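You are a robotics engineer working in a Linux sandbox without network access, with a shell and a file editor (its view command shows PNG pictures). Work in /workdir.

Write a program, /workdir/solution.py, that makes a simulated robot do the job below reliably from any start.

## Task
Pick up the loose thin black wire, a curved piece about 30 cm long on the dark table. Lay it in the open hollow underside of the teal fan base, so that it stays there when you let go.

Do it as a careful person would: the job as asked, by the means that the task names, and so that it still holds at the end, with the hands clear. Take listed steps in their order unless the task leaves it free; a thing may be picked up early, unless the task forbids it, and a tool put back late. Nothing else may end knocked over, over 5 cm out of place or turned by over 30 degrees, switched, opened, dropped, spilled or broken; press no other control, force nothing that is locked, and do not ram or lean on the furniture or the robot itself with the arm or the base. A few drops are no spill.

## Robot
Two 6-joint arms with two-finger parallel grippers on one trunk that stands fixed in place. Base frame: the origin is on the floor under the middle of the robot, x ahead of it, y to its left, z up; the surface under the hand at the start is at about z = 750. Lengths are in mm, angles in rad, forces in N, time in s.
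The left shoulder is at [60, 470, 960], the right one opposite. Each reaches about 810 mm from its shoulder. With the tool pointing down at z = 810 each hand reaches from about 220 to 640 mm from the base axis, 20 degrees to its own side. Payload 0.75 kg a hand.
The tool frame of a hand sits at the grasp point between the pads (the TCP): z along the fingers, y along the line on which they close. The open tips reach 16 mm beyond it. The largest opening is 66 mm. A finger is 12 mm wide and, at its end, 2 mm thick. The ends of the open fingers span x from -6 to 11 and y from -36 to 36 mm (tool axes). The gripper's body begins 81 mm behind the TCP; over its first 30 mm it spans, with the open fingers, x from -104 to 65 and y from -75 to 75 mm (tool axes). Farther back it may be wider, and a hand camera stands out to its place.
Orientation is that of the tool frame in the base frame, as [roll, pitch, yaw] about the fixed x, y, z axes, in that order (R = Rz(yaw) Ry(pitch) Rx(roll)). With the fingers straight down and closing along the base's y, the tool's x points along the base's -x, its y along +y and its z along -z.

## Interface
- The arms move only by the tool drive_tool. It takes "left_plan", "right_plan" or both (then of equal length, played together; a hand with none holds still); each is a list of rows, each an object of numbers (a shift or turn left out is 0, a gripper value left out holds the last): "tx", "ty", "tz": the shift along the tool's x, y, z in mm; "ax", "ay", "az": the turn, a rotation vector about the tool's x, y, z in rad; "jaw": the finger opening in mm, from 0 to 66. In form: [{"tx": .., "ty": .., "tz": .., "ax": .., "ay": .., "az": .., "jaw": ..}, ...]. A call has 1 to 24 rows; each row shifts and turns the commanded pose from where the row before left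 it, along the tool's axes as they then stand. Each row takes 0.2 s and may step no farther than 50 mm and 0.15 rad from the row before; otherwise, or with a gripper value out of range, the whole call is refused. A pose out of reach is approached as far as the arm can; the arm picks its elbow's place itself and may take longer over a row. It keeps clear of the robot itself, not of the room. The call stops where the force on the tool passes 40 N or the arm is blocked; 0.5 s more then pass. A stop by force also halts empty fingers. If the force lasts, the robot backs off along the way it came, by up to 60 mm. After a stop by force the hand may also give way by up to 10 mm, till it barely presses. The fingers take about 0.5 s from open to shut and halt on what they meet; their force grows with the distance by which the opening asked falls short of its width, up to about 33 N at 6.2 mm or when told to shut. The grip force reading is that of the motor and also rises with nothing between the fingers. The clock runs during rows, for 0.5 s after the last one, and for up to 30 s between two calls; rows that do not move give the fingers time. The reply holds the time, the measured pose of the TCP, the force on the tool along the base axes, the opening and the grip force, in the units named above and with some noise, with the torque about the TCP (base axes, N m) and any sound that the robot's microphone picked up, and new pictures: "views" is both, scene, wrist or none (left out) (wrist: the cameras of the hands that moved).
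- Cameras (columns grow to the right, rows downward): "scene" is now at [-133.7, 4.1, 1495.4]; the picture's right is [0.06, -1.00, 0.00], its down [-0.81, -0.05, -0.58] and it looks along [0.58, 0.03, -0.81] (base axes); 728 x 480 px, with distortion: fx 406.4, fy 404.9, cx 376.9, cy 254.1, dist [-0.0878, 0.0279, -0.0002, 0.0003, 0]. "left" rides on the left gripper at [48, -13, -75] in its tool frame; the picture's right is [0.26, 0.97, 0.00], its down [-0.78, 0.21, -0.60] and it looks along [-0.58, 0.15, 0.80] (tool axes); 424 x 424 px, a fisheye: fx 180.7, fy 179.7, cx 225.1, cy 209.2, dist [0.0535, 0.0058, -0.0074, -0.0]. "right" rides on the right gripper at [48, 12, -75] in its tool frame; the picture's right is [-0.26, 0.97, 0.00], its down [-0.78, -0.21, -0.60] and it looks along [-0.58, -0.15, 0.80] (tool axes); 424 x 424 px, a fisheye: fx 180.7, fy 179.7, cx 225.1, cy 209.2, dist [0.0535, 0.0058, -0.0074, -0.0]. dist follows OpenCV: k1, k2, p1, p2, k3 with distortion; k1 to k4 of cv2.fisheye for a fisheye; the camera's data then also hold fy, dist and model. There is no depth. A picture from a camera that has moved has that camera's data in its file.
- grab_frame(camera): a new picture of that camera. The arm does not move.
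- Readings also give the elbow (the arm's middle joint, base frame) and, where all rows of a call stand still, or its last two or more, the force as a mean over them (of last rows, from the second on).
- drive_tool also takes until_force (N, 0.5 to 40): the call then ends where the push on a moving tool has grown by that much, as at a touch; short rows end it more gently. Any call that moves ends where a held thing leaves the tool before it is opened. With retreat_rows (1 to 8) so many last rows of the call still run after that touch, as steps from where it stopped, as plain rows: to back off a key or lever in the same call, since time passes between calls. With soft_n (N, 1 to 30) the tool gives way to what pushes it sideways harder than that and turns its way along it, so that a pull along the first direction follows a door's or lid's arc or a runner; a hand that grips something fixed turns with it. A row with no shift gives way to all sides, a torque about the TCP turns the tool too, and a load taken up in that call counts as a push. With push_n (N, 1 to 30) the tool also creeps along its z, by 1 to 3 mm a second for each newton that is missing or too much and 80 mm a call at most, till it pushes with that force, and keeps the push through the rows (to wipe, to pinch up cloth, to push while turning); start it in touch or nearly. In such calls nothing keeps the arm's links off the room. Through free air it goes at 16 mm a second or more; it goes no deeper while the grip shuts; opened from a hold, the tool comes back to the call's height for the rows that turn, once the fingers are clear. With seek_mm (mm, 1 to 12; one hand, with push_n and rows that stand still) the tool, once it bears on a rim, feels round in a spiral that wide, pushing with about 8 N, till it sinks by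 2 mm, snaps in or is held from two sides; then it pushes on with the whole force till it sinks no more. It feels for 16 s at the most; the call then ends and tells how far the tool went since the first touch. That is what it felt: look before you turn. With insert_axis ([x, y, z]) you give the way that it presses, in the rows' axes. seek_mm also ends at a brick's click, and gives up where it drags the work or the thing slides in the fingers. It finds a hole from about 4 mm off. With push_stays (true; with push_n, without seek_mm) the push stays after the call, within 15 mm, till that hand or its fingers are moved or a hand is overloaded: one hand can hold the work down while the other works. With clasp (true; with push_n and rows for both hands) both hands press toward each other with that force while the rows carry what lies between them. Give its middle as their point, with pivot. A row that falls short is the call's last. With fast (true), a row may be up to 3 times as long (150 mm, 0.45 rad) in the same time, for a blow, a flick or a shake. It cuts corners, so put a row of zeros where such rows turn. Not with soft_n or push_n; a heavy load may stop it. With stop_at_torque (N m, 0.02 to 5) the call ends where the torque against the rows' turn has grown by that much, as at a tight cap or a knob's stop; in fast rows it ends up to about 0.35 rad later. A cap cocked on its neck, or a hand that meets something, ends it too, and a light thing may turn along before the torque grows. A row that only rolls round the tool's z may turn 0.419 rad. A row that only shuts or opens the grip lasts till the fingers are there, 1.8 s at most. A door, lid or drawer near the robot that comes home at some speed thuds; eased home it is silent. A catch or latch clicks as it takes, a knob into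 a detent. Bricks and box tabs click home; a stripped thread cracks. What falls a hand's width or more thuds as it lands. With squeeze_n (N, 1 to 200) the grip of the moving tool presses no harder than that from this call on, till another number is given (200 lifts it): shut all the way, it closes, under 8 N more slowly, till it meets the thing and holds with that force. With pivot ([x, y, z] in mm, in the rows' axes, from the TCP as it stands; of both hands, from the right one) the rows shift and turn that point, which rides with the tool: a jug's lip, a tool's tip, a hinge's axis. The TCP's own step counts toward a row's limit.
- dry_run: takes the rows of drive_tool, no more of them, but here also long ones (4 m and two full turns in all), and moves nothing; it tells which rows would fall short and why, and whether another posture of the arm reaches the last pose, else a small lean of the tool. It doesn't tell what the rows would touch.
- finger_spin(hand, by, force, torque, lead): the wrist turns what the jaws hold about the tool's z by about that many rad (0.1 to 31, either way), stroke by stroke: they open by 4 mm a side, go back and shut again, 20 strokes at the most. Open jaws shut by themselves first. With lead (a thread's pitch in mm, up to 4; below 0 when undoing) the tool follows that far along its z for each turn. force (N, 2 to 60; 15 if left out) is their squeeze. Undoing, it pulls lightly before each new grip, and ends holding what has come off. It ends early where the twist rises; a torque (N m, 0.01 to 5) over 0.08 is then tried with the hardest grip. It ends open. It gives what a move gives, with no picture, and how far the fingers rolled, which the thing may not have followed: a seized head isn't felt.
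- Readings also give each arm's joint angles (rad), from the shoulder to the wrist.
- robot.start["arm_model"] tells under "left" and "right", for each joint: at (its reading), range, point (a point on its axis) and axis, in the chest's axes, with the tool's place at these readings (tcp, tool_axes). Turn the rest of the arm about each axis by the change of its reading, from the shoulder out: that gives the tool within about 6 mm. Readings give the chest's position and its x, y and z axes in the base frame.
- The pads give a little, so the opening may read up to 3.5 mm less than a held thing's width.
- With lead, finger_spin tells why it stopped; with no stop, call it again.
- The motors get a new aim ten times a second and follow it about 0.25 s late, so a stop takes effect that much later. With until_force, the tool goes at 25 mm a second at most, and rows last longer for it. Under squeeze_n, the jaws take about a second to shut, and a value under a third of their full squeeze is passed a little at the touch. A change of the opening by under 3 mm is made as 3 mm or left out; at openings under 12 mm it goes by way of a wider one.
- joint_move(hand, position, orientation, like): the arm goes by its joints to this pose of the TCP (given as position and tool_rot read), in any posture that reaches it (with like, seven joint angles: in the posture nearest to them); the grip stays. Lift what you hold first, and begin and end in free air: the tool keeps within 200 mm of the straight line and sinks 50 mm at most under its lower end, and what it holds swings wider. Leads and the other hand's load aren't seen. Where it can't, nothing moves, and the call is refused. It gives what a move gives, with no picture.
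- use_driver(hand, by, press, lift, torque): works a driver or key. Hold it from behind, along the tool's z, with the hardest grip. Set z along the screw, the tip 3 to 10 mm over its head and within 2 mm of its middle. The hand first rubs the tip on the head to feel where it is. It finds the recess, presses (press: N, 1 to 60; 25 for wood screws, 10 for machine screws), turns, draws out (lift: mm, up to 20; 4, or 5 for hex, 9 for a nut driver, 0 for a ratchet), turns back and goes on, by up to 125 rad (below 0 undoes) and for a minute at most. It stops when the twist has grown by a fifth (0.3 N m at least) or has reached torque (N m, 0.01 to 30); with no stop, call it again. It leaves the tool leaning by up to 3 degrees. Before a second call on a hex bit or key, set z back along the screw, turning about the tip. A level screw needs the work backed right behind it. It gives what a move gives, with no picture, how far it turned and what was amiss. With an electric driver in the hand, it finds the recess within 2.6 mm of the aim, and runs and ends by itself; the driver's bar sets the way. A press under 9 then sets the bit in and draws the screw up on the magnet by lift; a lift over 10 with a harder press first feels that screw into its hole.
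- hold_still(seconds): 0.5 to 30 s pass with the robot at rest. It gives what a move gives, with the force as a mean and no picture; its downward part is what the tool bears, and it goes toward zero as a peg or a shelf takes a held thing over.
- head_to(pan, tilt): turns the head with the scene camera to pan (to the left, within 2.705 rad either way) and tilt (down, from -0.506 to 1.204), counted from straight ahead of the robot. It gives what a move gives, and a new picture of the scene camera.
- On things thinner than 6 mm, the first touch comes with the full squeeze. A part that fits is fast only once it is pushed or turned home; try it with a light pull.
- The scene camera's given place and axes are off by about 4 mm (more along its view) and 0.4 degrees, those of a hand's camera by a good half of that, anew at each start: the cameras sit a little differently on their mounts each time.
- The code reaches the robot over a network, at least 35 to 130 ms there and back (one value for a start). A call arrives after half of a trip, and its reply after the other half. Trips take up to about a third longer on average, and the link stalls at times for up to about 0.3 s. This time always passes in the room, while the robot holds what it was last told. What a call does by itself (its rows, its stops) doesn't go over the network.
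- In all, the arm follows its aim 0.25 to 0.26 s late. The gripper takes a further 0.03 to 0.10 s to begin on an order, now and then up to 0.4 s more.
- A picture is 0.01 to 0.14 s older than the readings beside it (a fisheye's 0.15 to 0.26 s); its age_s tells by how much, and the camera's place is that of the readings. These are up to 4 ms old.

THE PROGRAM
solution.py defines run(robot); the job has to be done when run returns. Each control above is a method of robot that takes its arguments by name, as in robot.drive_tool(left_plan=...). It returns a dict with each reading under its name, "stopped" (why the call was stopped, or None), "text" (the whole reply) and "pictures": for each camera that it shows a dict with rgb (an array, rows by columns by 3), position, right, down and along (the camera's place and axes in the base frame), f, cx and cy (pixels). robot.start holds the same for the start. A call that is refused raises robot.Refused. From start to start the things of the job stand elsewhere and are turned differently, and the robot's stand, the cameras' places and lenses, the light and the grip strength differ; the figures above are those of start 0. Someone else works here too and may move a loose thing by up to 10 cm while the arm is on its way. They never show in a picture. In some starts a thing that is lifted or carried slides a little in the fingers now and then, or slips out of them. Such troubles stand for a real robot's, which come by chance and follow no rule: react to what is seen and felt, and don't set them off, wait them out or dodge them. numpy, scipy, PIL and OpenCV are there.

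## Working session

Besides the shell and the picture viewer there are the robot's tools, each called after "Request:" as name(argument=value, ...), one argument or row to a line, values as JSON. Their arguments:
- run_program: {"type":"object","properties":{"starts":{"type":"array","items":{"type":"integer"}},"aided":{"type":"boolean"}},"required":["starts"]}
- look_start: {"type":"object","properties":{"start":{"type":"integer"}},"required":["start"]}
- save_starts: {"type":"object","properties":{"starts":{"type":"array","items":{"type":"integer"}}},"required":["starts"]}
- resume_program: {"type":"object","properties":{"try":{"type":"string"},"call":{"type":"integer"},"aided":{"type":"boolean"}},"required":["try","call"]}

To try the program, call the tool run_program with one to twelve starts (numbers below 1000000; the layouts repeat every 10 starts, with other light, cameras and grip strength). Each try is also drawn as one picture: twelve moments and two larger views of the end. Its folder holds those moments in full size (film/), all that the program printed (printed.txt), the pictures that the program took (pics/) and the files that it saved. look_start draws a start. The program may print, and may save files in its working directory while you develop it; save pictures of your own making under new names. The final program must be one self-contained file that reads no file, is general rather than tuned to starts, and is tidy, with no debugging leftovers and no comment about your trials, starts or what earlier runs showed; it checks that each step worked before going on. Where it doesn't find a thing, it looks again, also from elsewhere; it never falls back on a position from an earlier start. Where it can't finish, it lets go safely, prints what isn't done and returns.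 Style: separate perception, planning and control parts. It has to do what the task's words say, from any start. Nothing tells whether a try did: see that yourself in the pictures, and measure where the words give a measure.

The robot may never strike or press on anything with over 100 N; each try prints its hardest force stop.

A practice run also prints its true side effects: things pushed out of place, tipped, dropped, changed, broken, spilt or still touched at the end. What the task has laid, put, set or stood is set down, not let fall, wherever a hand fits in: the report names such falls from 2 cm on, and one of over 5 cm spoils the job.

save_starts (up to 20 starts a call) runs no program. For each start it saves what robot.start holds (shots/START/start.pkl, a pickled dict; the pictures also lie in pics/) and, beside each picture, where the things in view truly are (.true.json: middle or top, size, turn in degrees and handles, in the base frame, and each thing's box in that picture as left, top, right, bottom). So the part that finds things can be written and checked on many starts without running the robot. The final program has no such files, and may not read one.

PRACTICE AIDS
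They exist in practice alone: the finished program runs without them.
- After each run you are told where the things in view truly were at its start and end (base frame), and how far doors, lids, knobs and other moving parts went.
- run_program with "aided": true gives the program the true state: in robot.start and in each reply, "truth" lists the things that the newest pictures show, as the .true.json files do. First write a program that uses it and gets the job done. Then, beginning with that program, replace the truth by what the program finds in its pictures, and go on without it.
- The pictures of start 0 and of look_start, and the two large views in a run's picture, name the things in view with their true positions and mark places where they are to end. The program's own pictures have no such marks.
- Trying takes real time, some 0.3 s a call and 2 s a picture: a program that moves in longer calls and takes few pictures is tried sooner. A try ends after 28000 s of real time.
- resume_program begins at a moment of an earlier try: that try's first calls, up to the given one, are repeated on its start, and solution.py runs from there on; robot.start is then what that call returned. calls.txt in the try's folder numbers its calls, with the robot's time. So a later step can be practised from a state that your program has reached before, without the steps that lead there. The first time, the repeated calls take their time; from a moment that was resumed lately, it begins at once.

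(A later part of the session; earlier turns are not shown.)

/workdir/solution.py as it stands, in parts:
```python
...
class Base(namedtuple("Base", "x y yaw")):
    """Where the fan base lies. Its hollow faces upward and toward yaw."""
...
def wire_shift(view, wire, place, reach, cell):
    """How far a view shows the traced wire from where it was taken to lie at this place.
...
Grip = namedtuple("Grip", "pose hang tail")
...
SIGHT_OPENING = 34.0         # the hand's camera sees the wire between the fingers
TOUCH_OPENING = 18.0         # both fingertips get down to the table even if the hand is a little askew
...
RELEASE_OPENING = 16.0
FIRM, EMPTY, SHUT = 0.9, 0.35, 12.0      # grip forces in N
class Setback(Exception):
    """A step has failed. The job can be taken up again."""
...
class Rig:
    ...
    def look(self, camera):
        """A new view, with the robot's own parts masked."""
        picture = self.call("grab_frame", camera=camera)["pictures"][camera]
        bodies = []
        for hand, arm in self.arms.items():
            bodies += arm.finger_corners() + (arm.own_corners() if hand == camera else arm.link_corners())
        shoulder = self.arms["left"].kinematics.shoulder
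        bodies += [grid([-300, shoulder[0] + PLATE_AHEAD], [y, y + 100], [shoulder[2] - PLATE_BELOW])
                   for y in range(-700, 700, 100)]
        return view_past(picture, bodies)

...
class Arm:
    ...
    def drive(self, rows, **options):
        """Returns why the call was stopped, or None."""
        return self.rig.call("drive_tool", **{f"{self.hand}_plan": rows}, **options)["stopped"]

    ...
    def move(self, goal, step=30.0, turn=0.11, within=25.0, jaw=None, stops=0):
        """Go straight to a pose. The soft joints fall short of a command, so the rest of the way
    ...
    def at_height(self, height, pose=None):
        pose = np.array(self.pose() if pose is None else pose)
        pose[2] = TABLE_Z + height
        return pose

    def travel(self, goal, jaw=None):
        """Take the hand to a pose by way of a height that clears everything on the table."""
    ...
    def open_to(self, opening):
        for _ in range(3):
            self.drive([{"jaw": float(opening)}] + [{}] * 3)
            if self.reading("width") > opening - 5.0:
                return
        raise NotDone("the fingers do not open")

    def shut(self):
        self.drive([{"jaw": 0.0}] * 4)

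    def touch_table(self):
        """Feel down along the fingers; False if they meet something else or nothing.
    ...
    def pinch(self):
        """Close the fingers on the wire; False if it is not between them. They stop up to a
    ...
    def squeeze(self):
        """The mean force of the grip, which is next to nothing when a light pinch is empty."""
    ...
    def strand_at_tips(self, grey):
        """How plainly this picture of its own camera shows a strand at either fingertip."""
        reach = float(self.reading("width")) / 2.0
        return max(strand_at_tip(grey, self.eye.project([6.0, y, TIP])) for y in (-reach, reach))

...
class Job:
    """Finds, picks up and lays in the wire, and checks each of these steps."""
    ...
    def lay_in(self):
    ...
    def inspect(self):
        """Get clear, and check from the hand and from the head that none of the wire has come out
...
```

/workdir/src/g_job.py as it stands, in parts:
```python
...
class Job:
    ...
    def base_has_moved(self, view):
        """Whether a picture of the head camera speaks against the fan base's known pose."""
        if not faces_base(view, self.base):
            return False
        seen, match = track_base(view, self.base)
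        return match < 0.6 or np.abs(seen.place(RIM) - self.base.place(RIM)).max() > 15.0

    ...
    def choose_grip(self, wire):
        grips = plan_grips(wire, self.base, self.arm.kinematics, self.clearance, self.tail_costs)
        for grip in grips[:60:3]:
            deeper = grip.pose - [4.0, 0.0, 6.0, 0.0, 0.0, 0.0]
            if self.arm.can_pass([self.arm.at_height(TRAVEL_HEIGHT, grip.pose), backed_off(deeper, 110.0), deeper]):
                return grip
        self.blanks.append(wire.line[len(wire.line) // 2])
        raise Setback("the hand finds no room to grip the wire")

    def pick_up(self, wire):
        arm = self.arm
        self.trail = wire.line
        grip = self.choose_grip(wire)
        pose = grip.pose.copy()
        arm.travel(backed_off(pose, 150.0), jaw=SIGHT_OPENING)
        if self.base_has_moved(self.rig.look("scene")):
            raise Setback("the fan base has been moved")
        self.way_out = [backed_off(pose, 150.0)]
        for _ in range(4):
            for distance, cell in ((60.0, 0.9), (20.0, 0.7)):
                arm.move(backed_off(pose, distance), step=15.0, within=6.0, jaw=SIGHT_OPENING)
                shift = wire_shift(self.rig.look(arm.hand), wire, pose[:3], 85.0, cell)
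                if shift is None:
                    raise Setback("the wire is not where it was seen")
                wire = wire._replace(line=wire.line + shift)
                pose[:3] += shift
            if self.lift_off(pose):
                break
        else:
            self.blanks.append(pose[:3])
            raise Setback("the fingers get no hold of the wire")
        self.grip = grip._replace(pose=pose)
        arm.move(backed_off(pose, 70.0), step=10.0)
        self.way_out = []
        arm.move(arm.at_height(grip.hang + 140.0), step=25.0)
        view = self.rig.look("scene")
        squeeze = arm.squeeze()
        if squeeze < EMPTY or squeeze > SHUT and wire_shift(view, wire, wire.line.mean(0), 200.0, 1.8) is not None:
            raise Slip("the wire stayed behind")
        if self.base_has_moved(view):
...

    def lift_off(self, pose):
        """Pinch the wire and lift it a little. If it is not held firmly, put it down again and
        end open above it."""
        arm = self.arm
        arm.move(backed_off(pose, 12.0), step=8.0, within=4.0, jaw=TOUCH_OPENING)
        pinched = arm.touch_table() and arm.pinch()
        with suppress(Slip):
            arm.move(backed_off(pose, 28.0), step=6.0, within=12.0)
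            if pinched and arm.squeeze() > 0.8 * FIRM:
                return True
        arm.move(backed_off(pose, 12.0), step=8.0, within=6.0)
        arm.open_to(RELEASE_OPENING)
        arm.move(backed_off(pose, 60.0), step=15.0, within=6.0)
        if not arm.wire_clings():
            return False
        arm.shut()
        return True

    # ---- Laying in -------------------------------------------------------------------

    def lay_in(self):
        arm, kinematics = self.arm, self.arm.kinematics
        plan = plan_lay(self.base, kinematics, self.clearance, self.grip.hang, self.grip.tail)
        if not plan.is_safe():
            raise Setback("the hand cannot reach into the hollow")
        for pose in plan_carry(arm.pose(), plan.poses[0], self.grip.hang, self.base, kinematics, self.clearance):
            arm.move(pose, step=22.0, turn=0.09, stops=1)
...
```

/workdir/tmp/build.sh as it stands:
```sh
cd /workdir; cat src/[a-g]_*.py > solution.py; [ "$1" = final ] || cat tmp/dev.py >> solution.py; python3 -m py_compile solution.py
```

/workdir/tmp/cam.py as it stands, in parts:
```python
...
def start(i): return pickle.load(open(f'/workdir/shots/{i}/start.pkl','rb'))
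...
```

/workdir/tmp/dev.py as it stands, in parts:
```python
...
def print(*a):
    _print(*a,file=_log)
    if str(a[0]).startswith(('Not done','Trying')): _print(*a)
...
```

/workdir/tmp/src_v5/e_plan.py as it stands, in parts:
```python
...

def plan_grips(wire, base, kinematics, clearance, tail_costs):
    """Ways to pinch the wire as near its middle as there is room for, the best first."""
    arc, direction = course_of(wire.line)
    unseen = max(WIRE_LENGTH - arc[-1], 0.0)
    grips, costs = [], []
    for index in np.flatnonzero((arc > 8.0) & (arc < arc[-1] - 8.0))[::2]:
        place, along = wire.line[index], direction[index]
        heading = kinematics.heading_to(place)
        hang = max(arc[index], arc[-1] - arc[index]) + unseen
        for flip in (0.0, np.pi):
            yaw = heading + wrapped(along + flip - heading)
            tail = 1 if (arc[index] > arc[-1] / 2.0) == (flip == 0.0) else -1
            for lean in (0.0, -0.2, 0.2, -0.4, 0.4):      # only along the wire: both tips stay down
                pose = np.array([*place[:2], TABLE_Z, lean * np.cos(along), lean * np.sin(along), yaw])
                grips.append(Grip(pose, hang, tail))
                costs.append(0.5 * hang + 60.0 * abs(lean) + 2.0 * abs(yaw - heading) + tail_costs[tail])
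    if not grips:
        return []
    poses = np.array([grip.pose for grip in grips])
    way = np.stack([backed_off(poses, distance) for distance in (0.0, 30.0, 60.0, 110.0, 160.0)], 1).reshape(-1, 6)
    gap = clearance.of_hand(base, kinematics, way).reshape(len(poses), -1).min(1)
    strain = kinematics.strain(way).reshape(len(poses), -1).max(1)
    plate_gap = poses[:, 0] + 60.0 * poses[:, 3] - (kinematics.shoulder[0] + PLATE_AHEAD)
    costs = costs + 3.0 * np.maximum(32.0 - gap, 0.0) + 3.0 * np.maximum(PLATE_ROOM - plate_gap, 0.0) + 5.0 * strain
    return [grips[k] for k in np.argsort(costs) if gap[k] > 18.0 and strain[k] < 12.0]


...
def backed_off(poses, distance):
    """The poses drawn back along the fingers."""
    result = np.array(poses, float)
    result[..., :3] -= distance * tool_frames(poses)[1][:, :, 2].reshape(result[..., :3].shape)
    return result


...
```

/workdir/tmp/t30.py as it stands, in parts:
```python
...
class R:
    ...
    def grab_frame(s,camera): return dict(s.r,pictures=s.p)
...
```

```bash
cd /workdir; cp -r src tmp/src_v6; python3 - <<'EOF'
import re
p='src/g_job.py';s=open(p).read()
old=s[s.index("    def pick_up(self, wire):"):s.index("        self.grip = grip._replace(pose=pose)")]
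new='''    def pick_up(self, wire):
        arm = self.arm
        self.trail = wire.line
        grip = self.choose_grip(wire)
        arm.travel(backed_off(grip.pose, 150.0), jaw=SIGHT_OPENING)
        if self.base_has_moved(self.rig.look("scene")):
            raise Setback("the fan base has been moved")
        self.way_out = [backed_off(grip.pose, 150.0)]
        wire, pose = self.take_hold(wire, grip.pose)
'''
s=s.replace(old,new)
old=s[s.index("    def lift_off(self, pose):"):s.index("    # ---- Laying in")]
new='''    def take_hold(self, wire, pose):
        """Aim with the hand's camera and pinch, till the wire is held. Returns the wire and the
        pose as they were last aimed at."""
        arm = self.arm
        for misses in range(4):
            for distance, cell in ((60.0, 0.9), (20.0, 0.7)):
                arm.move(backed_off(pose, distance), step=15.0, within=6.0, jaw=SIGHT_OPENING)
                shift = wire_shift(self.rig.look(arm.hand), wire, pose[:3], 85.0, cell)
                if shift is None:
                    if misses and self.came_along(pose):
                        return wire, pose
                    raise Setback("the wire is not where it was seen")
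                wire, pose = wire._replace(line=wire.line + shift), pose + [*shift, 0.0, 0.0, 0.0]
            if self.lift_off(pose):
                return wire, pose
        self.blanks.append(pose[:3])
        raise Setback("the fingers get no hold of the wire")

    def lift_off(self, pose):
        """Pinch the wire and lift it a little. If it is not held firmly, put it down again."""
        arm = self.arm
        arm.move(backed_off(pose, 12.0), step=8.0, within=4.0, jaw=TOUCH_OPENING)
        pinched = arm.touch_table() and arm.pinch()
        with suppress(Slip):
            arm.move(backed_off(pose, 28.0), step=6.0, within=12.0)
            if pinched and arm.squeeze() > 0.8 * FIRM:
                return True
        arm.move(backed_off(pose, 12.0), step=8.0, within=6.0)
        arm.open_to(RELEASE_OPENING)
        return False

    def came_along(self, pose):
        """Whether a wire that is missing after a pinch clings to a pad. The fingers shut on it;
        it then stays at their tips as they rise."""
        arm, seen = self.arm, []
        arm.shut()
        for distance in (70.0, 110.0, 150.0):
            arm.move(backed_off(pose, distance), step=15.0)
            seen.append(arm.strand_at_tips(self.rig.look(arm.hand).rgb.mean(2)))
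        return np.mean(seen) > 0.14

'''
s=s.replace(old,new)
s=s.replace("self.clearance, self.tail_costs)\n        for grip","self.clearance, self.tail_costs, len(self.blanks))\n        for grip")
open(p,'w').write(s)
p='src/e_plan.py';s=open(p).read()
s=s.replace('''def plan_grips(wire, base, kinematics, clearance, tail_costs):
    """Ways to pinch the wire as near its middle as there is room for, the best first."""
''','''def plan_grips(wire, base, kinematics, clearance, tail_costs, failures):
    """Ways to pinch the wire as near its middle as there is room for, the best first.
    Upright fingers pinch more surely, which counts for more after each failure."""
''')
s=s.replace("costs.append(0.5 * hang + 60.0 * abs(lean) + 2.0 * abs(yaw - heading) + tail_costs[tail])","costs.append(0.5 * hang + lean_cost * abs(lean) + 2.0 * abs(yaw - heading) + tail_costs[tail])")
s=s.replace("    grips, costs = [], []\n","    grips, costs, lean_cost = [], [], 60.0 + 150.0 * failures\n")
open(p,'w').write(s)
EOF
sh tmp/build.sh final; awk 'length>120' solution.py; grep -n "def pick_up" -A24 solution.py; awk '{print $2, $4}' runs/034_start106/calls.txt | tr '\n' ' ' | sed 's/drive_tool/d/g;s/grab_frame/G/g'
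```

```text
1263:    def pick_up(self, wire):
1264-        arm = self.arm
1265-        self.trail = wire.line
1266-        grip = self.choose_grip(wire)
1267-        arm.travel(backed_off(grip.pose, 150.0), jaw=SIGHT_OPENING)
1268-        if self.base_has_moved(self.rig.look("scene")):
1269-            raise Setback("the fan base has been moved")
1270-        self.way_out = [backed_off(grip.pose, 150.0)]
1271-        wire, pose = self.take_hold(wire, grip.pose)
1272-        self.grip = grip._replace(pose=pose)
1273-        arm.move(backed_off(pose, 70.0), step=10.0)
1274-        self.way_out = []
1275-        arm.move(arm.at_height(grip.hang + 140.0), step=25.0)
1276-        view = self.rig.look("scene")
1277-        squeeze = arm.squeeze()
1278-        if squeeze < EMPTY or squeeze > SHUT and wire_shift(view, wire, wire.line.mean(0), 200.0, 1.8) is not None:
1279-            raise Slip("the wire stayed behind")
1280-        if self.base_has_moved(view):
1281-            raise Setback("the fan base has been moved")
1282-
1283-    def take_hold(self, wire, pose):
1284-        """Aim with the hand's camera and pinch, till the wire is held. Returns the wire and the
1285-        pose as they were last aimed at."""
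1286-        arm = self.arm
1287-        for misses in range(4):
1.6 d 2.8 head_to 2.9 G 15.4 head_to 15.5 G 19.0 d 20.6 d 20.7 G 22.6 d 25.1 d 26.7 d 26.8 G 28.6 d 30.2 d 31.8 d 31.9 G 32.6 dry_run 32.6 dry_run 34.0 d 39.4 d 40.8 d 42.2 d 42.2 G 44.3 d 44.4 G 45.6 d 45.7 G 47.0 d 48.6 d 49.6 d 49.7 G 50.9 d 51.0 G 52.3 d 52.3 G 54.4 d 55.4 d 55.5 G 56.8 d 56.8 G 58.5 d 60.0 d 61.5 d 62.9 d 64.5 d 65.8 d 67.6 d 68.8 d 70.6 d 71.9 d 73.8 d 75.1 d 76.7 d 77.9 d 79.7 d 81.0 d 82.6 d 83.6 d 84.7 d 86.3 d 87.6 d 88.4 d 88.5 G 90.1 d 90.1 G 91.5 d 91.6 G 92.9 d 93.9 d 93.9 G 95.1 d 97.2 d 103.4 d 104.8 d 111.0 d 112.7 d 113.4 d 114.2 d 115.0 d 116.0 d 116.9 d 117.7 d 119.3 d 120.8 d 121.5 d 121.6 G 123.2 d 123.2 G 124.6 d 124.7 G 126.0 d 126.8 d 126.8 G 127.8 d 129.6 d 131.4 d 132.8 d 134.3 d 135.5 d 138.2 d 139.8 d 141.3 d 142.1 d 142.9 d 143.7 d 145.0 d 145.1 G 146.4 d 146.4 G 147.7 d 147.8 G 
```

```bash
cd /workdir; cat src/[a-g]_*.py > solution.py; cat >> solution.py <<'EOF'


def run(robot):
    pics = {c: robot.grab_frame(camera=c)["pictures"][c] for c in ("left", "right", "scene")}
    robot.start["pictures"].update(pics)
    job = Job(robot)
    job.arm = arm = job.rig.arms["left"]
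    job.base = Base(562.0, 151.0, np.radians(-7.0))
    pose = np.array([239.5, 248.0, 750.0, 0.12, 0.16, -2.22])
    arm.open_to(RELEASE_OPENING)
    arm.move(backed_off(pose, 60.0), step=15.0, within=6.0, jaw=SIGHT_OPENING)
    print("came along", job.came_along(pose))
    job.grip = Grip(pose, 189.0, -1)
    arm.move(backed_off(pose, 70.0), step=10.0)
    arm.move(arm.at_height(329.0), step=25.0)
    print("squeeze", arm.squeeze())
    job.lay_in()
    job.inspect()
    print("done")
EOF
python3 -m py_compile solution.py
```

```text
(no output)
```

Request:
resume_program(
  try="030_start100",
  call=29,
  aided=true,
)

```text
start 100: the program ran to its end; ended at 136 s after 69 calls; force stops 0; side effects: none; picture: runs/035_start100/film.png
truly, at the start (base frame, mm): black wire middle [250.0, 233.0, 751.0]; fan base middle [562.0, 151.0, 785.0], turned -7.0 degrees
truly, at the end (base frame, mm): black wire middle [664.0, 127.0, 769.0]; fan base middle [562.0, 151.0, 785.0], turned -7.0 degrees; pliers middle [321.0, 642.0, 758.0], turned 0.0 degrees; insulating tape middle [490.0, 610.0, 759.0], turned -90.0 degrees; yellow screwdriver middle [574.0, -418.0, 758.0], turned -51.0 degrees; capacitor middle [619.0, -442.0, 761.0], turned -14.0 degrees; paint brush middle [560.0, 705.0, 757.0], turned 7.0 degrees
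truly, parts that move: low key slides from 0 (shut) to 6 (open) mm: -0 at the start, -0 to -0 on the way, -0 at the end; medium key slides from 0 (shut) to 6 (open) mm: -0 at the start, -0 to -0 on the way, -0 at the end; off key slides from 0 (shut) to 6 (open) mm: -0 at the start, -0 to -0 on the way, -0 at the end; high key slides from 0 (shut) to 6 (open) mm: -0 at the start, -0 to -0 on the way, -0 at the end
came along True
squeeze 23.066666666666666
done
```

```bash
cd /workdir; ls runs/035_start100/film | tail -4; python3 - <<'EOF'
import cv2
im=cv2.imread('runs/035_start100/film.png');print(im.shape)
EOF
sh tmp/build.sh
```

```text
08_117s.png
09_123s.png
10_136s.png
11_136s.png
(1000, 1280, 3)
```

View /workdir/runs/035_start100/film.png

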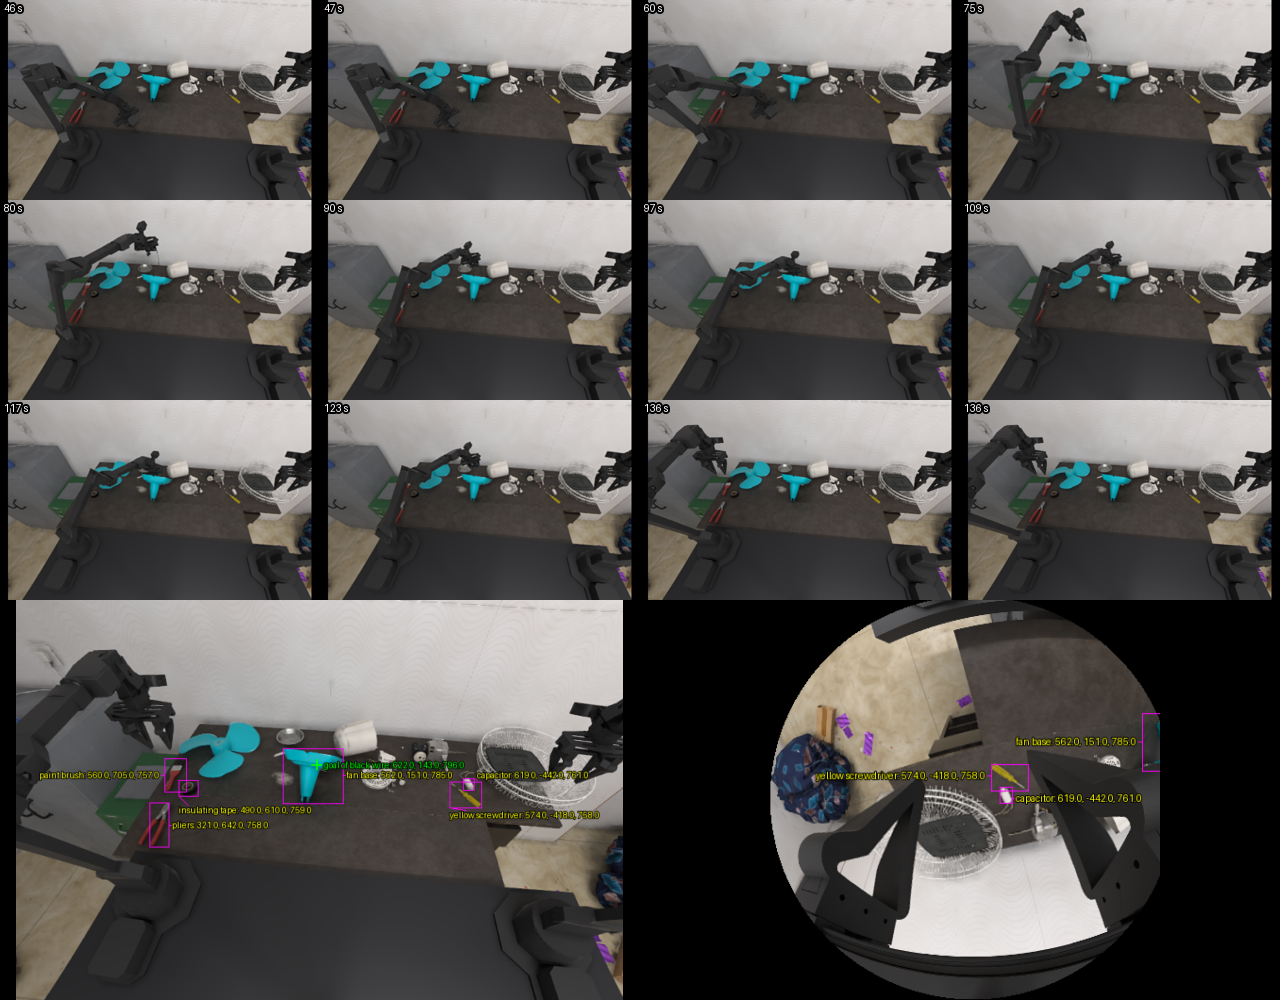

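```bash
cd /workdir; sh tmp/build.sh final; cp solution.py tmp/final_v3.py; tail -12 solution.py; grep -n -i "dev\b\|debug\|pickle\|open(" solution.py
```

```text
        if self.arm is not None:
            self.arm.park()


def run(robot):
    job = Job(robot)
    try:
        job.do()
    except (NotDone, robot.Refused) as reason:
        print(f"Not done: the wire is not known to lie in the fan base, because {reason}.")
        with suppress(Setback, NotDone, robot.Refused):
            job.give_up()
```

Request:
run_program(
  starts=[120,121,122,123,124,125,126,127,128,129],
)

```text
start 120: the program ran to its end; ended at 96 s after 71 calls; force stops 0; side effects: none; picture: runs/036_start120/film.png
truly, at the start (base frame, mm): black wire middle [250.0, 233.0, 751.0]; fan base middle [562.0, 151.0, 785.0], turned -7.0 degrees
truly, at the end (base frame, mm): black wire middle [644.0, 121.0, 785.0]; fan base middle [562.0, 151.0, 785.0], turned -7.0 degrees; pliers middle [321.0, 642.0, 758.0], turned 0.0 degrees; insulating tape middle [490.0, 610.0, 759.0], turned -90.0 degrees; yellow screwdriver middle [574.0, -418.0, 758.0], turned -51.0 degrees; capacitor middle [619.0, -442.0, 761.0], turned -14.0 degrees; paint brush middle [560.0, 705.0, 757.0], turned 7.0 degrees
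truly, parts that move: off key slides from 0 (shut) to 6 (open) mm: -0 at the start, -0 to -0 on the way, -0 at the end; low key slides from 0 (shut) to 6 (open) mm: -0 at the start, -0 to -0 on the way, -0 at the end; medium key slides from 0 (shut) to 6 (open) mm: -0 at the start, -0 to -0 on the way, -0 at the end; high key slides from 0 (shut) to 6 (open) mm: -0 at the start, -0 to -0 on the way, -0 at the end

start 121: the program ran to its end; ended at 144 s after 96 calls; force stops 0; side effects: none; picture: runs/036_start121/film.png
truly, at the start (base frame, mm): black wire middle [300.0, 183.0, 751.0]; fan base middle [535.0, 103.0, 785.0], turned 172.0 degrees; speed switch middle [449.0, 119.0, 789.0], turned 172.0 degrees
truly, at the end (base frame, mm): black wire middle [450.0, 125.0, 779.0]; fan base middle [535.0, 103.0, 785.0], turned 172.0 degrees; pliers middle [371.0, 592.0, 758.0], turned 0.0 degrees; insulating tape middle [540.0, 560.0, 759.0], turned -90.0 degrees; yellow screwdriver middle [624.0, -468.0, 758.0], turned -51.0 degrees; paint brush middle [610.0, 655.0, 757.0], turned 7.0 degrees; capacitor middle [669.0, -492.0, 761.0], turned -14.0 degrees
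truly, parts that move: low key slides from 0 (shut) to 6 (open) mm: -0 at the start, -0 to -0 on the way, -0 at the end; medium key slides from 0 (shut) to 6 (open) mm: -0 at the start, -0 to -0 on the way, -0 at the end; off key slides from 0 (shut) to 6 (open) mm: -0 at the start, -0 to -0 on the way, -0 at the end; high key slides from 0 (shut) to 6 (open) mm: -0 at the start, -0 to -0 on the way, -0 at the end

start 122: the program ran to its end; ended at 90 s after 63 calls; force stops 0; side effects: none; picture: runs/036_start122/film.png
truly, at the start (base frame, mm): black wire middle [300.0, 233.0, 751.0]; fan base middle [474.0, 188.0, 785.0], turned -176.0 degrees; yellow screwdriver middle [624.0, -418.0, 758.0], turned -51.0 degrees; capacitor middle [669.0, -442.0, 761.0], turned -14.0 degrees; speed switch middle [387.0, 186.0, 789.0], turned -176.0 degrees; capacitor lead middle [728.0, -436.0, 755.0]
truly, at the end (base frame, mm): black wire middle [403.0, 198.0, 800.0]; fan base middle [474.0, 188.0, 785.0], turned -176.0 degrees; yellow screwdriver middle [624.0, -418.0, 758.0], turned -51.0 degrees; pliers middle [371.0, 642.0, 758.0], turned 0.0 degrees; insulating tape middle [540.0, 610.0, 759.0], turned -90.0 degrees; capacitor middle [669.0, -442.0, 761.0], turned -14.0 degrees; high key middle [398.0, 215.0, 770.0], slid to -0.0 (shut 0.0, open 6.0); speed switch middle [387.0, 186.0, 789.0], turned -176.0 degrees; medium key middle [400.0, 196.0, 770.0], slid to -0.0 (shut 0.0, open 6.0)
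truly, parts that move: medium key slides from 0 (shut) to 6 (open) mm: -0 at the start, -0 to -0 on the way, -0 at the end; off key slides from 0 (shut) to 6 (open) mm: -0 at the start, -0 to -0 on the way, -0 at the end; high key slides from 0 (shut) to 6 (open) mm: -0 at the start, -0 to -0 on the way, -0 at the end

start 123: the program ran to its end; ended at 99 s after 68 calls; force stops 0; side effects: none; picture: runs/036_start123/film.png
truly, at the start (base frame, mm): black wire middle [300.0, 183.0, 751.0]; fan base middle [547.0, 140.0, 785.0], turned -176.0 degrees; speed switch middle [460.0, 138.0, 789.0], turned -176.0 degrees; pliers middle [371.0, 592.0, 758.0], turned 0.0 degrees; insulating tape middle [540.0, 560.0, 759.0], turned -90.0 degrees
truly, at the end (base frame, mm): black wire middle [474.0, 152.0, 799.0]; fan base middle [547.0, 140.0, 785.0], turned -176.0 degrees; pliers middle [371.0, 592.0, 758.0], turned 0.0 degrees; insulating tape middle [540.0, 560.0, 759.0], turned -90.0 degrees; yellow screwdriver middle [624.0, -468.0, 758.0], turned -51.0 degrees; paint brush middle [610.0, 655.0, 757.0], turned 7.0 degrees; capacitor middle [669.0, -492.0, 761.0], turned -14.0 degrees
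truly, parts that move: medium key slides from 0 (shut) to 6 (open) mm: -0 at the start, -0 to -0 on the way, -0 at the end; off key slides from 0 (shut) to 6 (open) mm: -0 at the start, -0 to -0 on the way, -0 at the end; high key slides from 0 (shut) to 6 (open) mm: -0 at the start, -0 to -0 on the way, -0 at the end

start 124: the program ran to its end; ended at 95 s after 66 calls; force stops 0; side effects: none; picture: runs/036_start124/film.png
truly, at the start (base frame, mm): black wire middle [250.0, 233.0, 751.0]; fan base middle [544.0, 145.0, 785.0], turned -11.0 degrees; yellow screwdriver middle [574.0, -418.0, 758.0], turned -51.0 degrees; capacitor middle [619.0, -442.0, 761.0], turned -14.0 degrees; guard nut middle [703.0, -525.0, 757.0], turned -90.0 degrees; bottom plate middle [721.0, -642.0, 798.0], turned -83.0 degrees; rear guard middle [704.0, -687.0, 815.0], turned -90.0 degrees; swing knob middle [616.0, -185.0, 758.0], turned -95.0 degrees
truly, at the end (base frame, mm): black wire middle [641.0, 109.0, 779.0]; fan base middle [544.0, 145.0, 785.0], turned -11.0 degrees; yellow screwdriver middle [574.0, -418.0, 758.0], turned -51.0 degrees; capacitor middle [619.0, -442.0, 761.0], turned -14.0 degrees; pliers middle [321.0, 642.0, 758.0], turned 0.0 degrees; insulating tape middle [490.0, 610.0, 759.0], turned -90.0 degrees; capacitor lead middle [679.0, -454.0, 755.0]; capacitor lead middle [678.0, -436.0, 755.0]; guard nut middle [703.0, -525.0, 757.0], turned -90.0 degrees; white motor lead middle [700.0, -334.0, 762.0]; yellow motor lead middle [698.0, -333.0, 758.0]; blue motor lead middle [700.0, -339.0, 754.0]; bottom plate middle [721.0, -642.0, 798.0], turned -83.0 degrees; paint brush middle [560.0, 705.0, 757.0], turned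 7.0 degrees; rear guard middle [704.0, -687.0, 815.0], turned -90.0 degrees; swing knob middle [616.0, -185.0, 758.0], turned -95.0 degrees
truly, parts that move: low key slides from 0 (shut) to 6 (open) mm: -0 at the start, -0 to -0 on the way, -0 at the end; off key slides from 0 (shut) to 6 (open) mm: -0 at the start, -0 to -0 on the way, -0 at the end; medium key slides from 0 (shut) to 6 (open) mm: -0 at the start, -0 to -0 on the way, -0 at the end; high key slides from 0 (shut) to 6 (open) mm: -0 at the start, -0 to -0 on the way, -0 at the end

start 125: the program ran to its end; ended at 100 s after 72 calls; force stops 0; side effects: none; picture: runs/036_start125/film.png
truly, at the start (base frame, mm): black wire middle [250.0, 233.0, 751.0]; fan base middle [481.0, 188.0, 785.0], turned 166.0 degrees; yellow screwdriver middle [574.0, -418.0, 758.0], turned -51.0 degrees; capacitor middle [619.0, -442.0, 761.0], turned -14.0 degrees; capacitor lead middle [679.0, -454.0, 755.0]; capacitor lead middle [678.0, -436.0, 755.0]; speed switch middle [397.0, 212.0, 789.0], turned 166.0 degrees; guard nut middle [703.0, -525.0, 757.0], turned -90.0 degrees; white motor lead middle [700.0, -334.0, 762.0]; yellow motor lead middle [698.0, -333.0, 758.0]; bottom plate middle [721.0, -642.0, 798.0], turned -83.0 degrees; red motor lead middle [708.0, -336.0, 758.0]; rear guard middle [704.0, -687.0, 815.0], turned -90.0 degrees
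truly, at the end (base frame, mm): black wire middle [408.0, 228.0, 785.0]; fan base middle [481.0, 188.0, 785.0], turned 166.0 degrees; yellow screwdriver middle [574.0, -418.0, 758.0], turned -51.0 degrees; pliers middle [321.0, 642.0, 758.0], turned 0.0 degrees; capacitor middle [619.0, -442.0, 761.0], turned -14.0 degrees; insulating tape middle [490.0, 610.0, 759.0], turned -90.0 degrees; speed switch middle [397.0, 212.0, 789.0], turned 166.0 degrees; guard nut middle [703.0, -525.0, 757.0], turned -90.0 degrees; low key middle [408.0, 200.0, 770.0], slid to -0.0 (shut 0.0, open 6.0); white motor lead middle [700.0, -334.0, 762.0]; paint brush middle [560.0, 705.0, 757.0], turned 7.0 degrees; off key middle [404.0, 182.0, 770.0], slid to -0.0 (shut 0.0, open 6.0); bottom plate middle [721.0, -642.0, 798.0], turned -83.0 degrees; rear guard middle [704.0, -687.0, 815.0], turned -90.0 degrees; swing knob middle [616.0, -185.0, 758.0], turned -95.0 degrees
truly, parts that move: low key slides from 0 (shut) to 6 (open) mm: -0 at the start, -0 to -0 on the way, -0 at the end; off key slides from 0 (shut) to 6 (open) mm: -0 at the start, -0 to -0 on the way, -0 at the end

start 126: the program ran to its end; ended at 97 s after 68 calls; force stops 0; side effects: none; picture: runs/036_start126/film.png
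truly, at the start (base frame, mm): black wire middle [250.0, 183.0, 751.0]; fan base middle [476.0, 138.0, 785.0], turned -7.0 degrees; yellow screwdriver middle [574.0, -468.0, 758.0], turned -51.0 degrees; capacitor middle [619.0, -492.0, 761.0], turned -14.0 degrees; pliers middle [321.0, 592.0, 758.0], turned 0.0 degrees; capacitor lead middle [678.0, -486.0, 755.0]; insulating tape middle [490.0, 560.0, 759.0], turned -90.0 degrees; swing knob middle [616.0, -235.0, 758.0], turned -95.0 degrees; guard nut middle [703.0, -575.0, 757.0], turned -90.0 degrees; crank wheel middle [729.0, -312.0, 785.0], turned to 0.0 degrees (shut 0.0, open 360.0); motor shaft middle [770.0, -464.0, 789.0], turned to -0.1 degrees (shut 0.0, open 360.0)
truly, at the end (base frame, mm): black wire middle [556.0, 106.0, 781.0]; fan base middle [476.0, 138.0, 785.0], turned -7.0 degrees; yellow screwdriver middle [574.0, -468.0, 758.0], turned -51.0 degrees; pliers middle [321.0, 592.0, 758.0], turned 0.0 degrees; insulating tape middle [490.0, 560.0, 759.0], turned -90.0 degrees; capacitor middle [619.0, -492.0, 761.0], turned -14.0 degrees; paint brush middle [560.0, 655.0, 757.0], turned 7.0 degrees; swing knob middle [616.0, -235.0, 758.0], turned -95.0 degrees; guard nut middle [703.0, -575.0, 757.0], turned -90.0 degrees; crank wheel middle [729.0, -312.0, 785.0], turned to 0.0 degrees (shut 0.0, open 360.0); motor shaft middle [770.0, -464.0, 789.0], turned to -0.1 degrees (shut 0.0, open 360.0)
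truly, parts that move: crank wheel turns from 0 (shut) to 360 (open) degrees: 0 at the start, 0 to 0 on the way, 0 at the end; motor shaft turns from 0 (shut) to 360 (open) degrees: -0.1 at the start, -0.1 to -0.1 on the way, -0.1 at the end; high key slides from 0 (shut) to 6 (open) mm: -0 at the start, -0 to -0 on the way, -0 at the end; low key slides from 0 (shut) to 6 (open) mm: -0 at the start, -0 to -0 on the way, -0 at the end; off key slides from 0 (shut) to 6 (open) mm: -0 at the start, -0 to -0 on the way, -0 at the end; medium key slides from 0 (shut) to 6 (open) mm: -0 at the start, -0 to -0 on the way, -0 at the end

start 127: the program ran to its end; ended at 110 s after 77 calls; force stops 0; side effects: none; picture: runs/036_start127/film.png
truly, at the start (base frame, mm): black wire middle [250.0, 183.0, 751.0]; fan base middle [428.0, 46.0, 785.0], turned 83.0 degrees; speed switch middle [442.0, 132.0, 789.0], turned 83.0 degrees
truly, at the end (base frame, mm): black wire middle [450.0, 161.0, 768.0]; fan base middle [428.0, 46.0, 785.0], turned 83.0 degrees; pliers middle [321.0, 592.0, 758.0], turned 0.0 degrees; insulating tape middle [490.0, 560.0, 759.0], turned -90.0 degrees; yellow screwdriver middle [574.0, -468.0, 758.0], turned -51.0 degrees; capacitor middle [619.0, -492.0, 761.0], turned -14.0 degrees; paint brush middle [560.0, 655.0, 757.0], turned 7.0 degrees
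truly, parts that move: off key slides from 0 (shut) to 6 (open) mm: -0 at the start, -0 to -0 on the way, -0 at the end
Not done: the wire is not known to lie in the fan base, because a piece too short to be gripped hangs over the rim.

start 128: the program ran to its end; ended at 101 s after 72 calls; force stops 0; side effects: none; picture: runs/036_start128/film.png
truly, at the start (base frame, mm): black wire middle [250.0, 283.0, 751.0]; fan base middle [473.0, 180.0, 785.0], turned -89.0 degrees; speed switch middle [471.0, 93.0, 789.0], turned -89.0 degrees; front cover middle [628.0, -44.0, 765.0], turned -74.0 degrees
truly, at the end (base frame, mm): black wire middle [481.0, 111.0, 791.0]; fan base middle [473.0, 180.0, 785.0], turned -89.0 degrees; pliers middle [321.0, 692.0, 758.0], turned 0.0 degrees; insulating tape middle [490.0, 660.0, 759.0], turned -90.0 degrees; yellow screwdriver middle [574.0, -368.0, 758.0], turned -51.0 degrees; capacitor middle [619.0, -392.0, 761.0], turned -14.0 degrees
truly, parts that move: medium key slides from 0 (shut) to 6 (open) mm: -0 at the start, -0 to -0 on the way, -0 at the end; low key slides from 0 (shut) to 6 (open) mm: -0 at the start, -0 to -0 on the way, -0 at the end; high key slides from 0 (shut) to 6 (open) mm: -0 at the start, -0 to -0 on the way, -0 at the end; off key slides from 0 (shut) to 6 (open) mm: -0 at the start, -0 to -0 on the way, -0 at the end; crank wheel turns from 0 (shut) to 360 (open) degrees: 0 at the start, 0 to 0 on the way, 0 at the end

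start 129: the program ran to its end; ended at 95 s after 66 calls; force stops 0; side effects: none; picture: runs/036_start129/film.png
truly, at the start (base frame, mm): black wire middle [250.0, 283.0, 751.0]; fan base middle [516.0, 193.0, 785.0], turned 3.0 degrees; yellow screwdriver middle [574.0, -368.0, 758.0], turned -51.0 degrees; capacitor middle [619.0, -392.0, 761.0], turned -14.0 degrees; guard nut middle [703.0, -475.0, 757.0], turned -90.0 degrees; rear guard middle [704.0, -637.0, 815.0], turned -90.0 degrees; bottom plate middle [721.0, -592.0, 798.0], turned -83.0 degrees; front guard middle [704.0, -637.0, 786.0], turned -90.0 degrees; pliers middle [321.0, 692.0, 758.0], turned 0.0 degrees
truly, at the end (base frame, mm): black wire middle [602.0, 176.0, 783.0]; fan base middle [516.0, 193.0, 785.0], turned 3.0 degrees; yellow screwdriver middle [574.0, -368.0, 758.0], turned -51.0 degrees; capacitor middle [619.0, -392.0, 761.0], turned -14.0 degrees; pliers middle [321.0, 692.0, 758.0], turned 0.0 degrees; insulating tape middle [490.0, 660.0, 759.0], turned -90.0 degrees; guard nut middle [703.0, -475.0, 757.0], turned -90.0 degrees; rear guard middle [704.0, -637.0, 815.0], turned -90.0 degrees; bottom plate middle [721.0, -592.0, 798.0], turned -83.0 degrees; front guard middle [704.0, -637.0, 786.0], turned -90.0 degrees; white motor lead middle [700.0, -284.0, 762.0]
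truly, parts that move: off key slides from 0 (shut) to 6 (open) mm: -0 at the start, -0 to -0 on the way, -0 at the end; low key slides from 0 (shut) to 6 (open) mm: -0 at the start, -0 to -0 on the way, -0 at the end; medium key slides from 0 (shut) to 6 (open) mm: -0 at the start, -0 to -0 on the way, -0 at the end; high key slides from 0 (shut) to 6 (open) mm: -0 at the start, -0 to -0 on the way, -0 at the end
```

```bash
cd /workdir; export OMP_NUM_THREADS=1 OPENBLAS_NUM_THREADS=1; cat tmp/ends.py; python3 tmp/ends.py 036; ls runs/036_start127/pics/*.png; cat runs/036_start121/printed.txt
```

```text
"""Montage of the last hand view and last head view of each try of a run, cropped round the fan base."""
import sys,glob,json,os,cv2,numpy as np
sys.path.insert(0,'/workdir')
import importlib.util
spec=importlib.util.spec_from_file_location('s','/workdir/tmp/final_v1.py');S=importlib.util.module_from_spec(spec);spec.loader.exec_module(S)
B={0:(562,151,-7),1:(535,103,172),2:(474,188,-176),3:(547,140,-176),4:(544,145,-11),5:(481,188,166),6:(476,138,-7),7:(428,46,83),8:(473,180,-89),9:(516,193,3)}
def load(f):
    j=json.load(open(f[:-4]+'.json'));j['rgb']=cv2.imread(f)[...,::-1];return S.View(j)
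def crop(f,base,n=400):
    v=load(f);p=v.project(base.place(S.RIM));p=p[(p>0).all(1)&(p<v.rgb.shape[1::-1]).all(1)]
    if len(p)<3: return np.zeros((n,n,3),np.uint8)
    c=(p.min(0)+p.max(0))/2;h=max((p.max(0)-p.min(0)).max()*0.6,40)
    M=np.array([[n/2/h,0,n/2-c[0]*n/2/h],[0,n/2/h,n/2-c[1]*n/2/h]])
    im=cv2.warpAffine(v.rgb,M,(n,n),flags=cv2.INTER_CUBIC).clip(0,255)
    return (255*(im/255)**.75).astype(np.uint8)[...,::-1].copy()
if __name__=='__main__':
    tiles=[]
    for d in sorted(glob.glob(f'runs/{sys.argv[1]}_start*')):
        s=int(d.split('start')[-1]);b=B[s%10];base=S.Base(b[0],b[1],np.radians(b[2]))
        if len(sys.argv)>2 and str(s) not in sys.argv[2:]: continue
        fs=[sorted(glob.glob(d+'/pics/*_left.png'))[-1]]
        if np.cos(base.yaw)<0.5: fs=[sorted(glob.glob(d+'/pics/*_scene.png'))[-1]]+fs
        for f in fs:
            t=crop(f,base);cv2.putText(t,f'{s} {os.path.basename(f)[:-4]}',(4,16),0,.55,(0,255,255),1);tiles.append(t)
    while len(tiles)%4: tiles.append(np.zeros_like(tiles[0]))
    cv2.imwrite('tmp/m.png',np.vstack([np.hstack(tiles[i:i+4]) for i in range(0,len(tiles),4)]))
runs/036_start127/pics/000_left.png
runs/036_start127/pics/000_right.png
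runs/036_start127/pics/000_scene.png
runs/036_start127/pics/004_scene.png
runs/036_start127/pics/005_scene.png
runs/036_start127/pics/006_scene.png
runs/036_start127/pics/007_scene.png
runs/036_start127/pics/010_left.png
runs/036_start127/pics/025_scene.png
runs/036_start127/pics/027_left.png
runs/036_start127/pics/029_left.png
runs/036_start127/pics/047_scene.png
runs/036_start127/pics/057_left.png
runs/036_start127/pics/063_left.png
runs/036_start127/pics/079_left.png
runs/036_start127/pics/082_left.png
runs/036_start127/pics/083_left.png
runs/036_start127/pics/084_left.png
runs/036_start127/pics/092_scene.png
```

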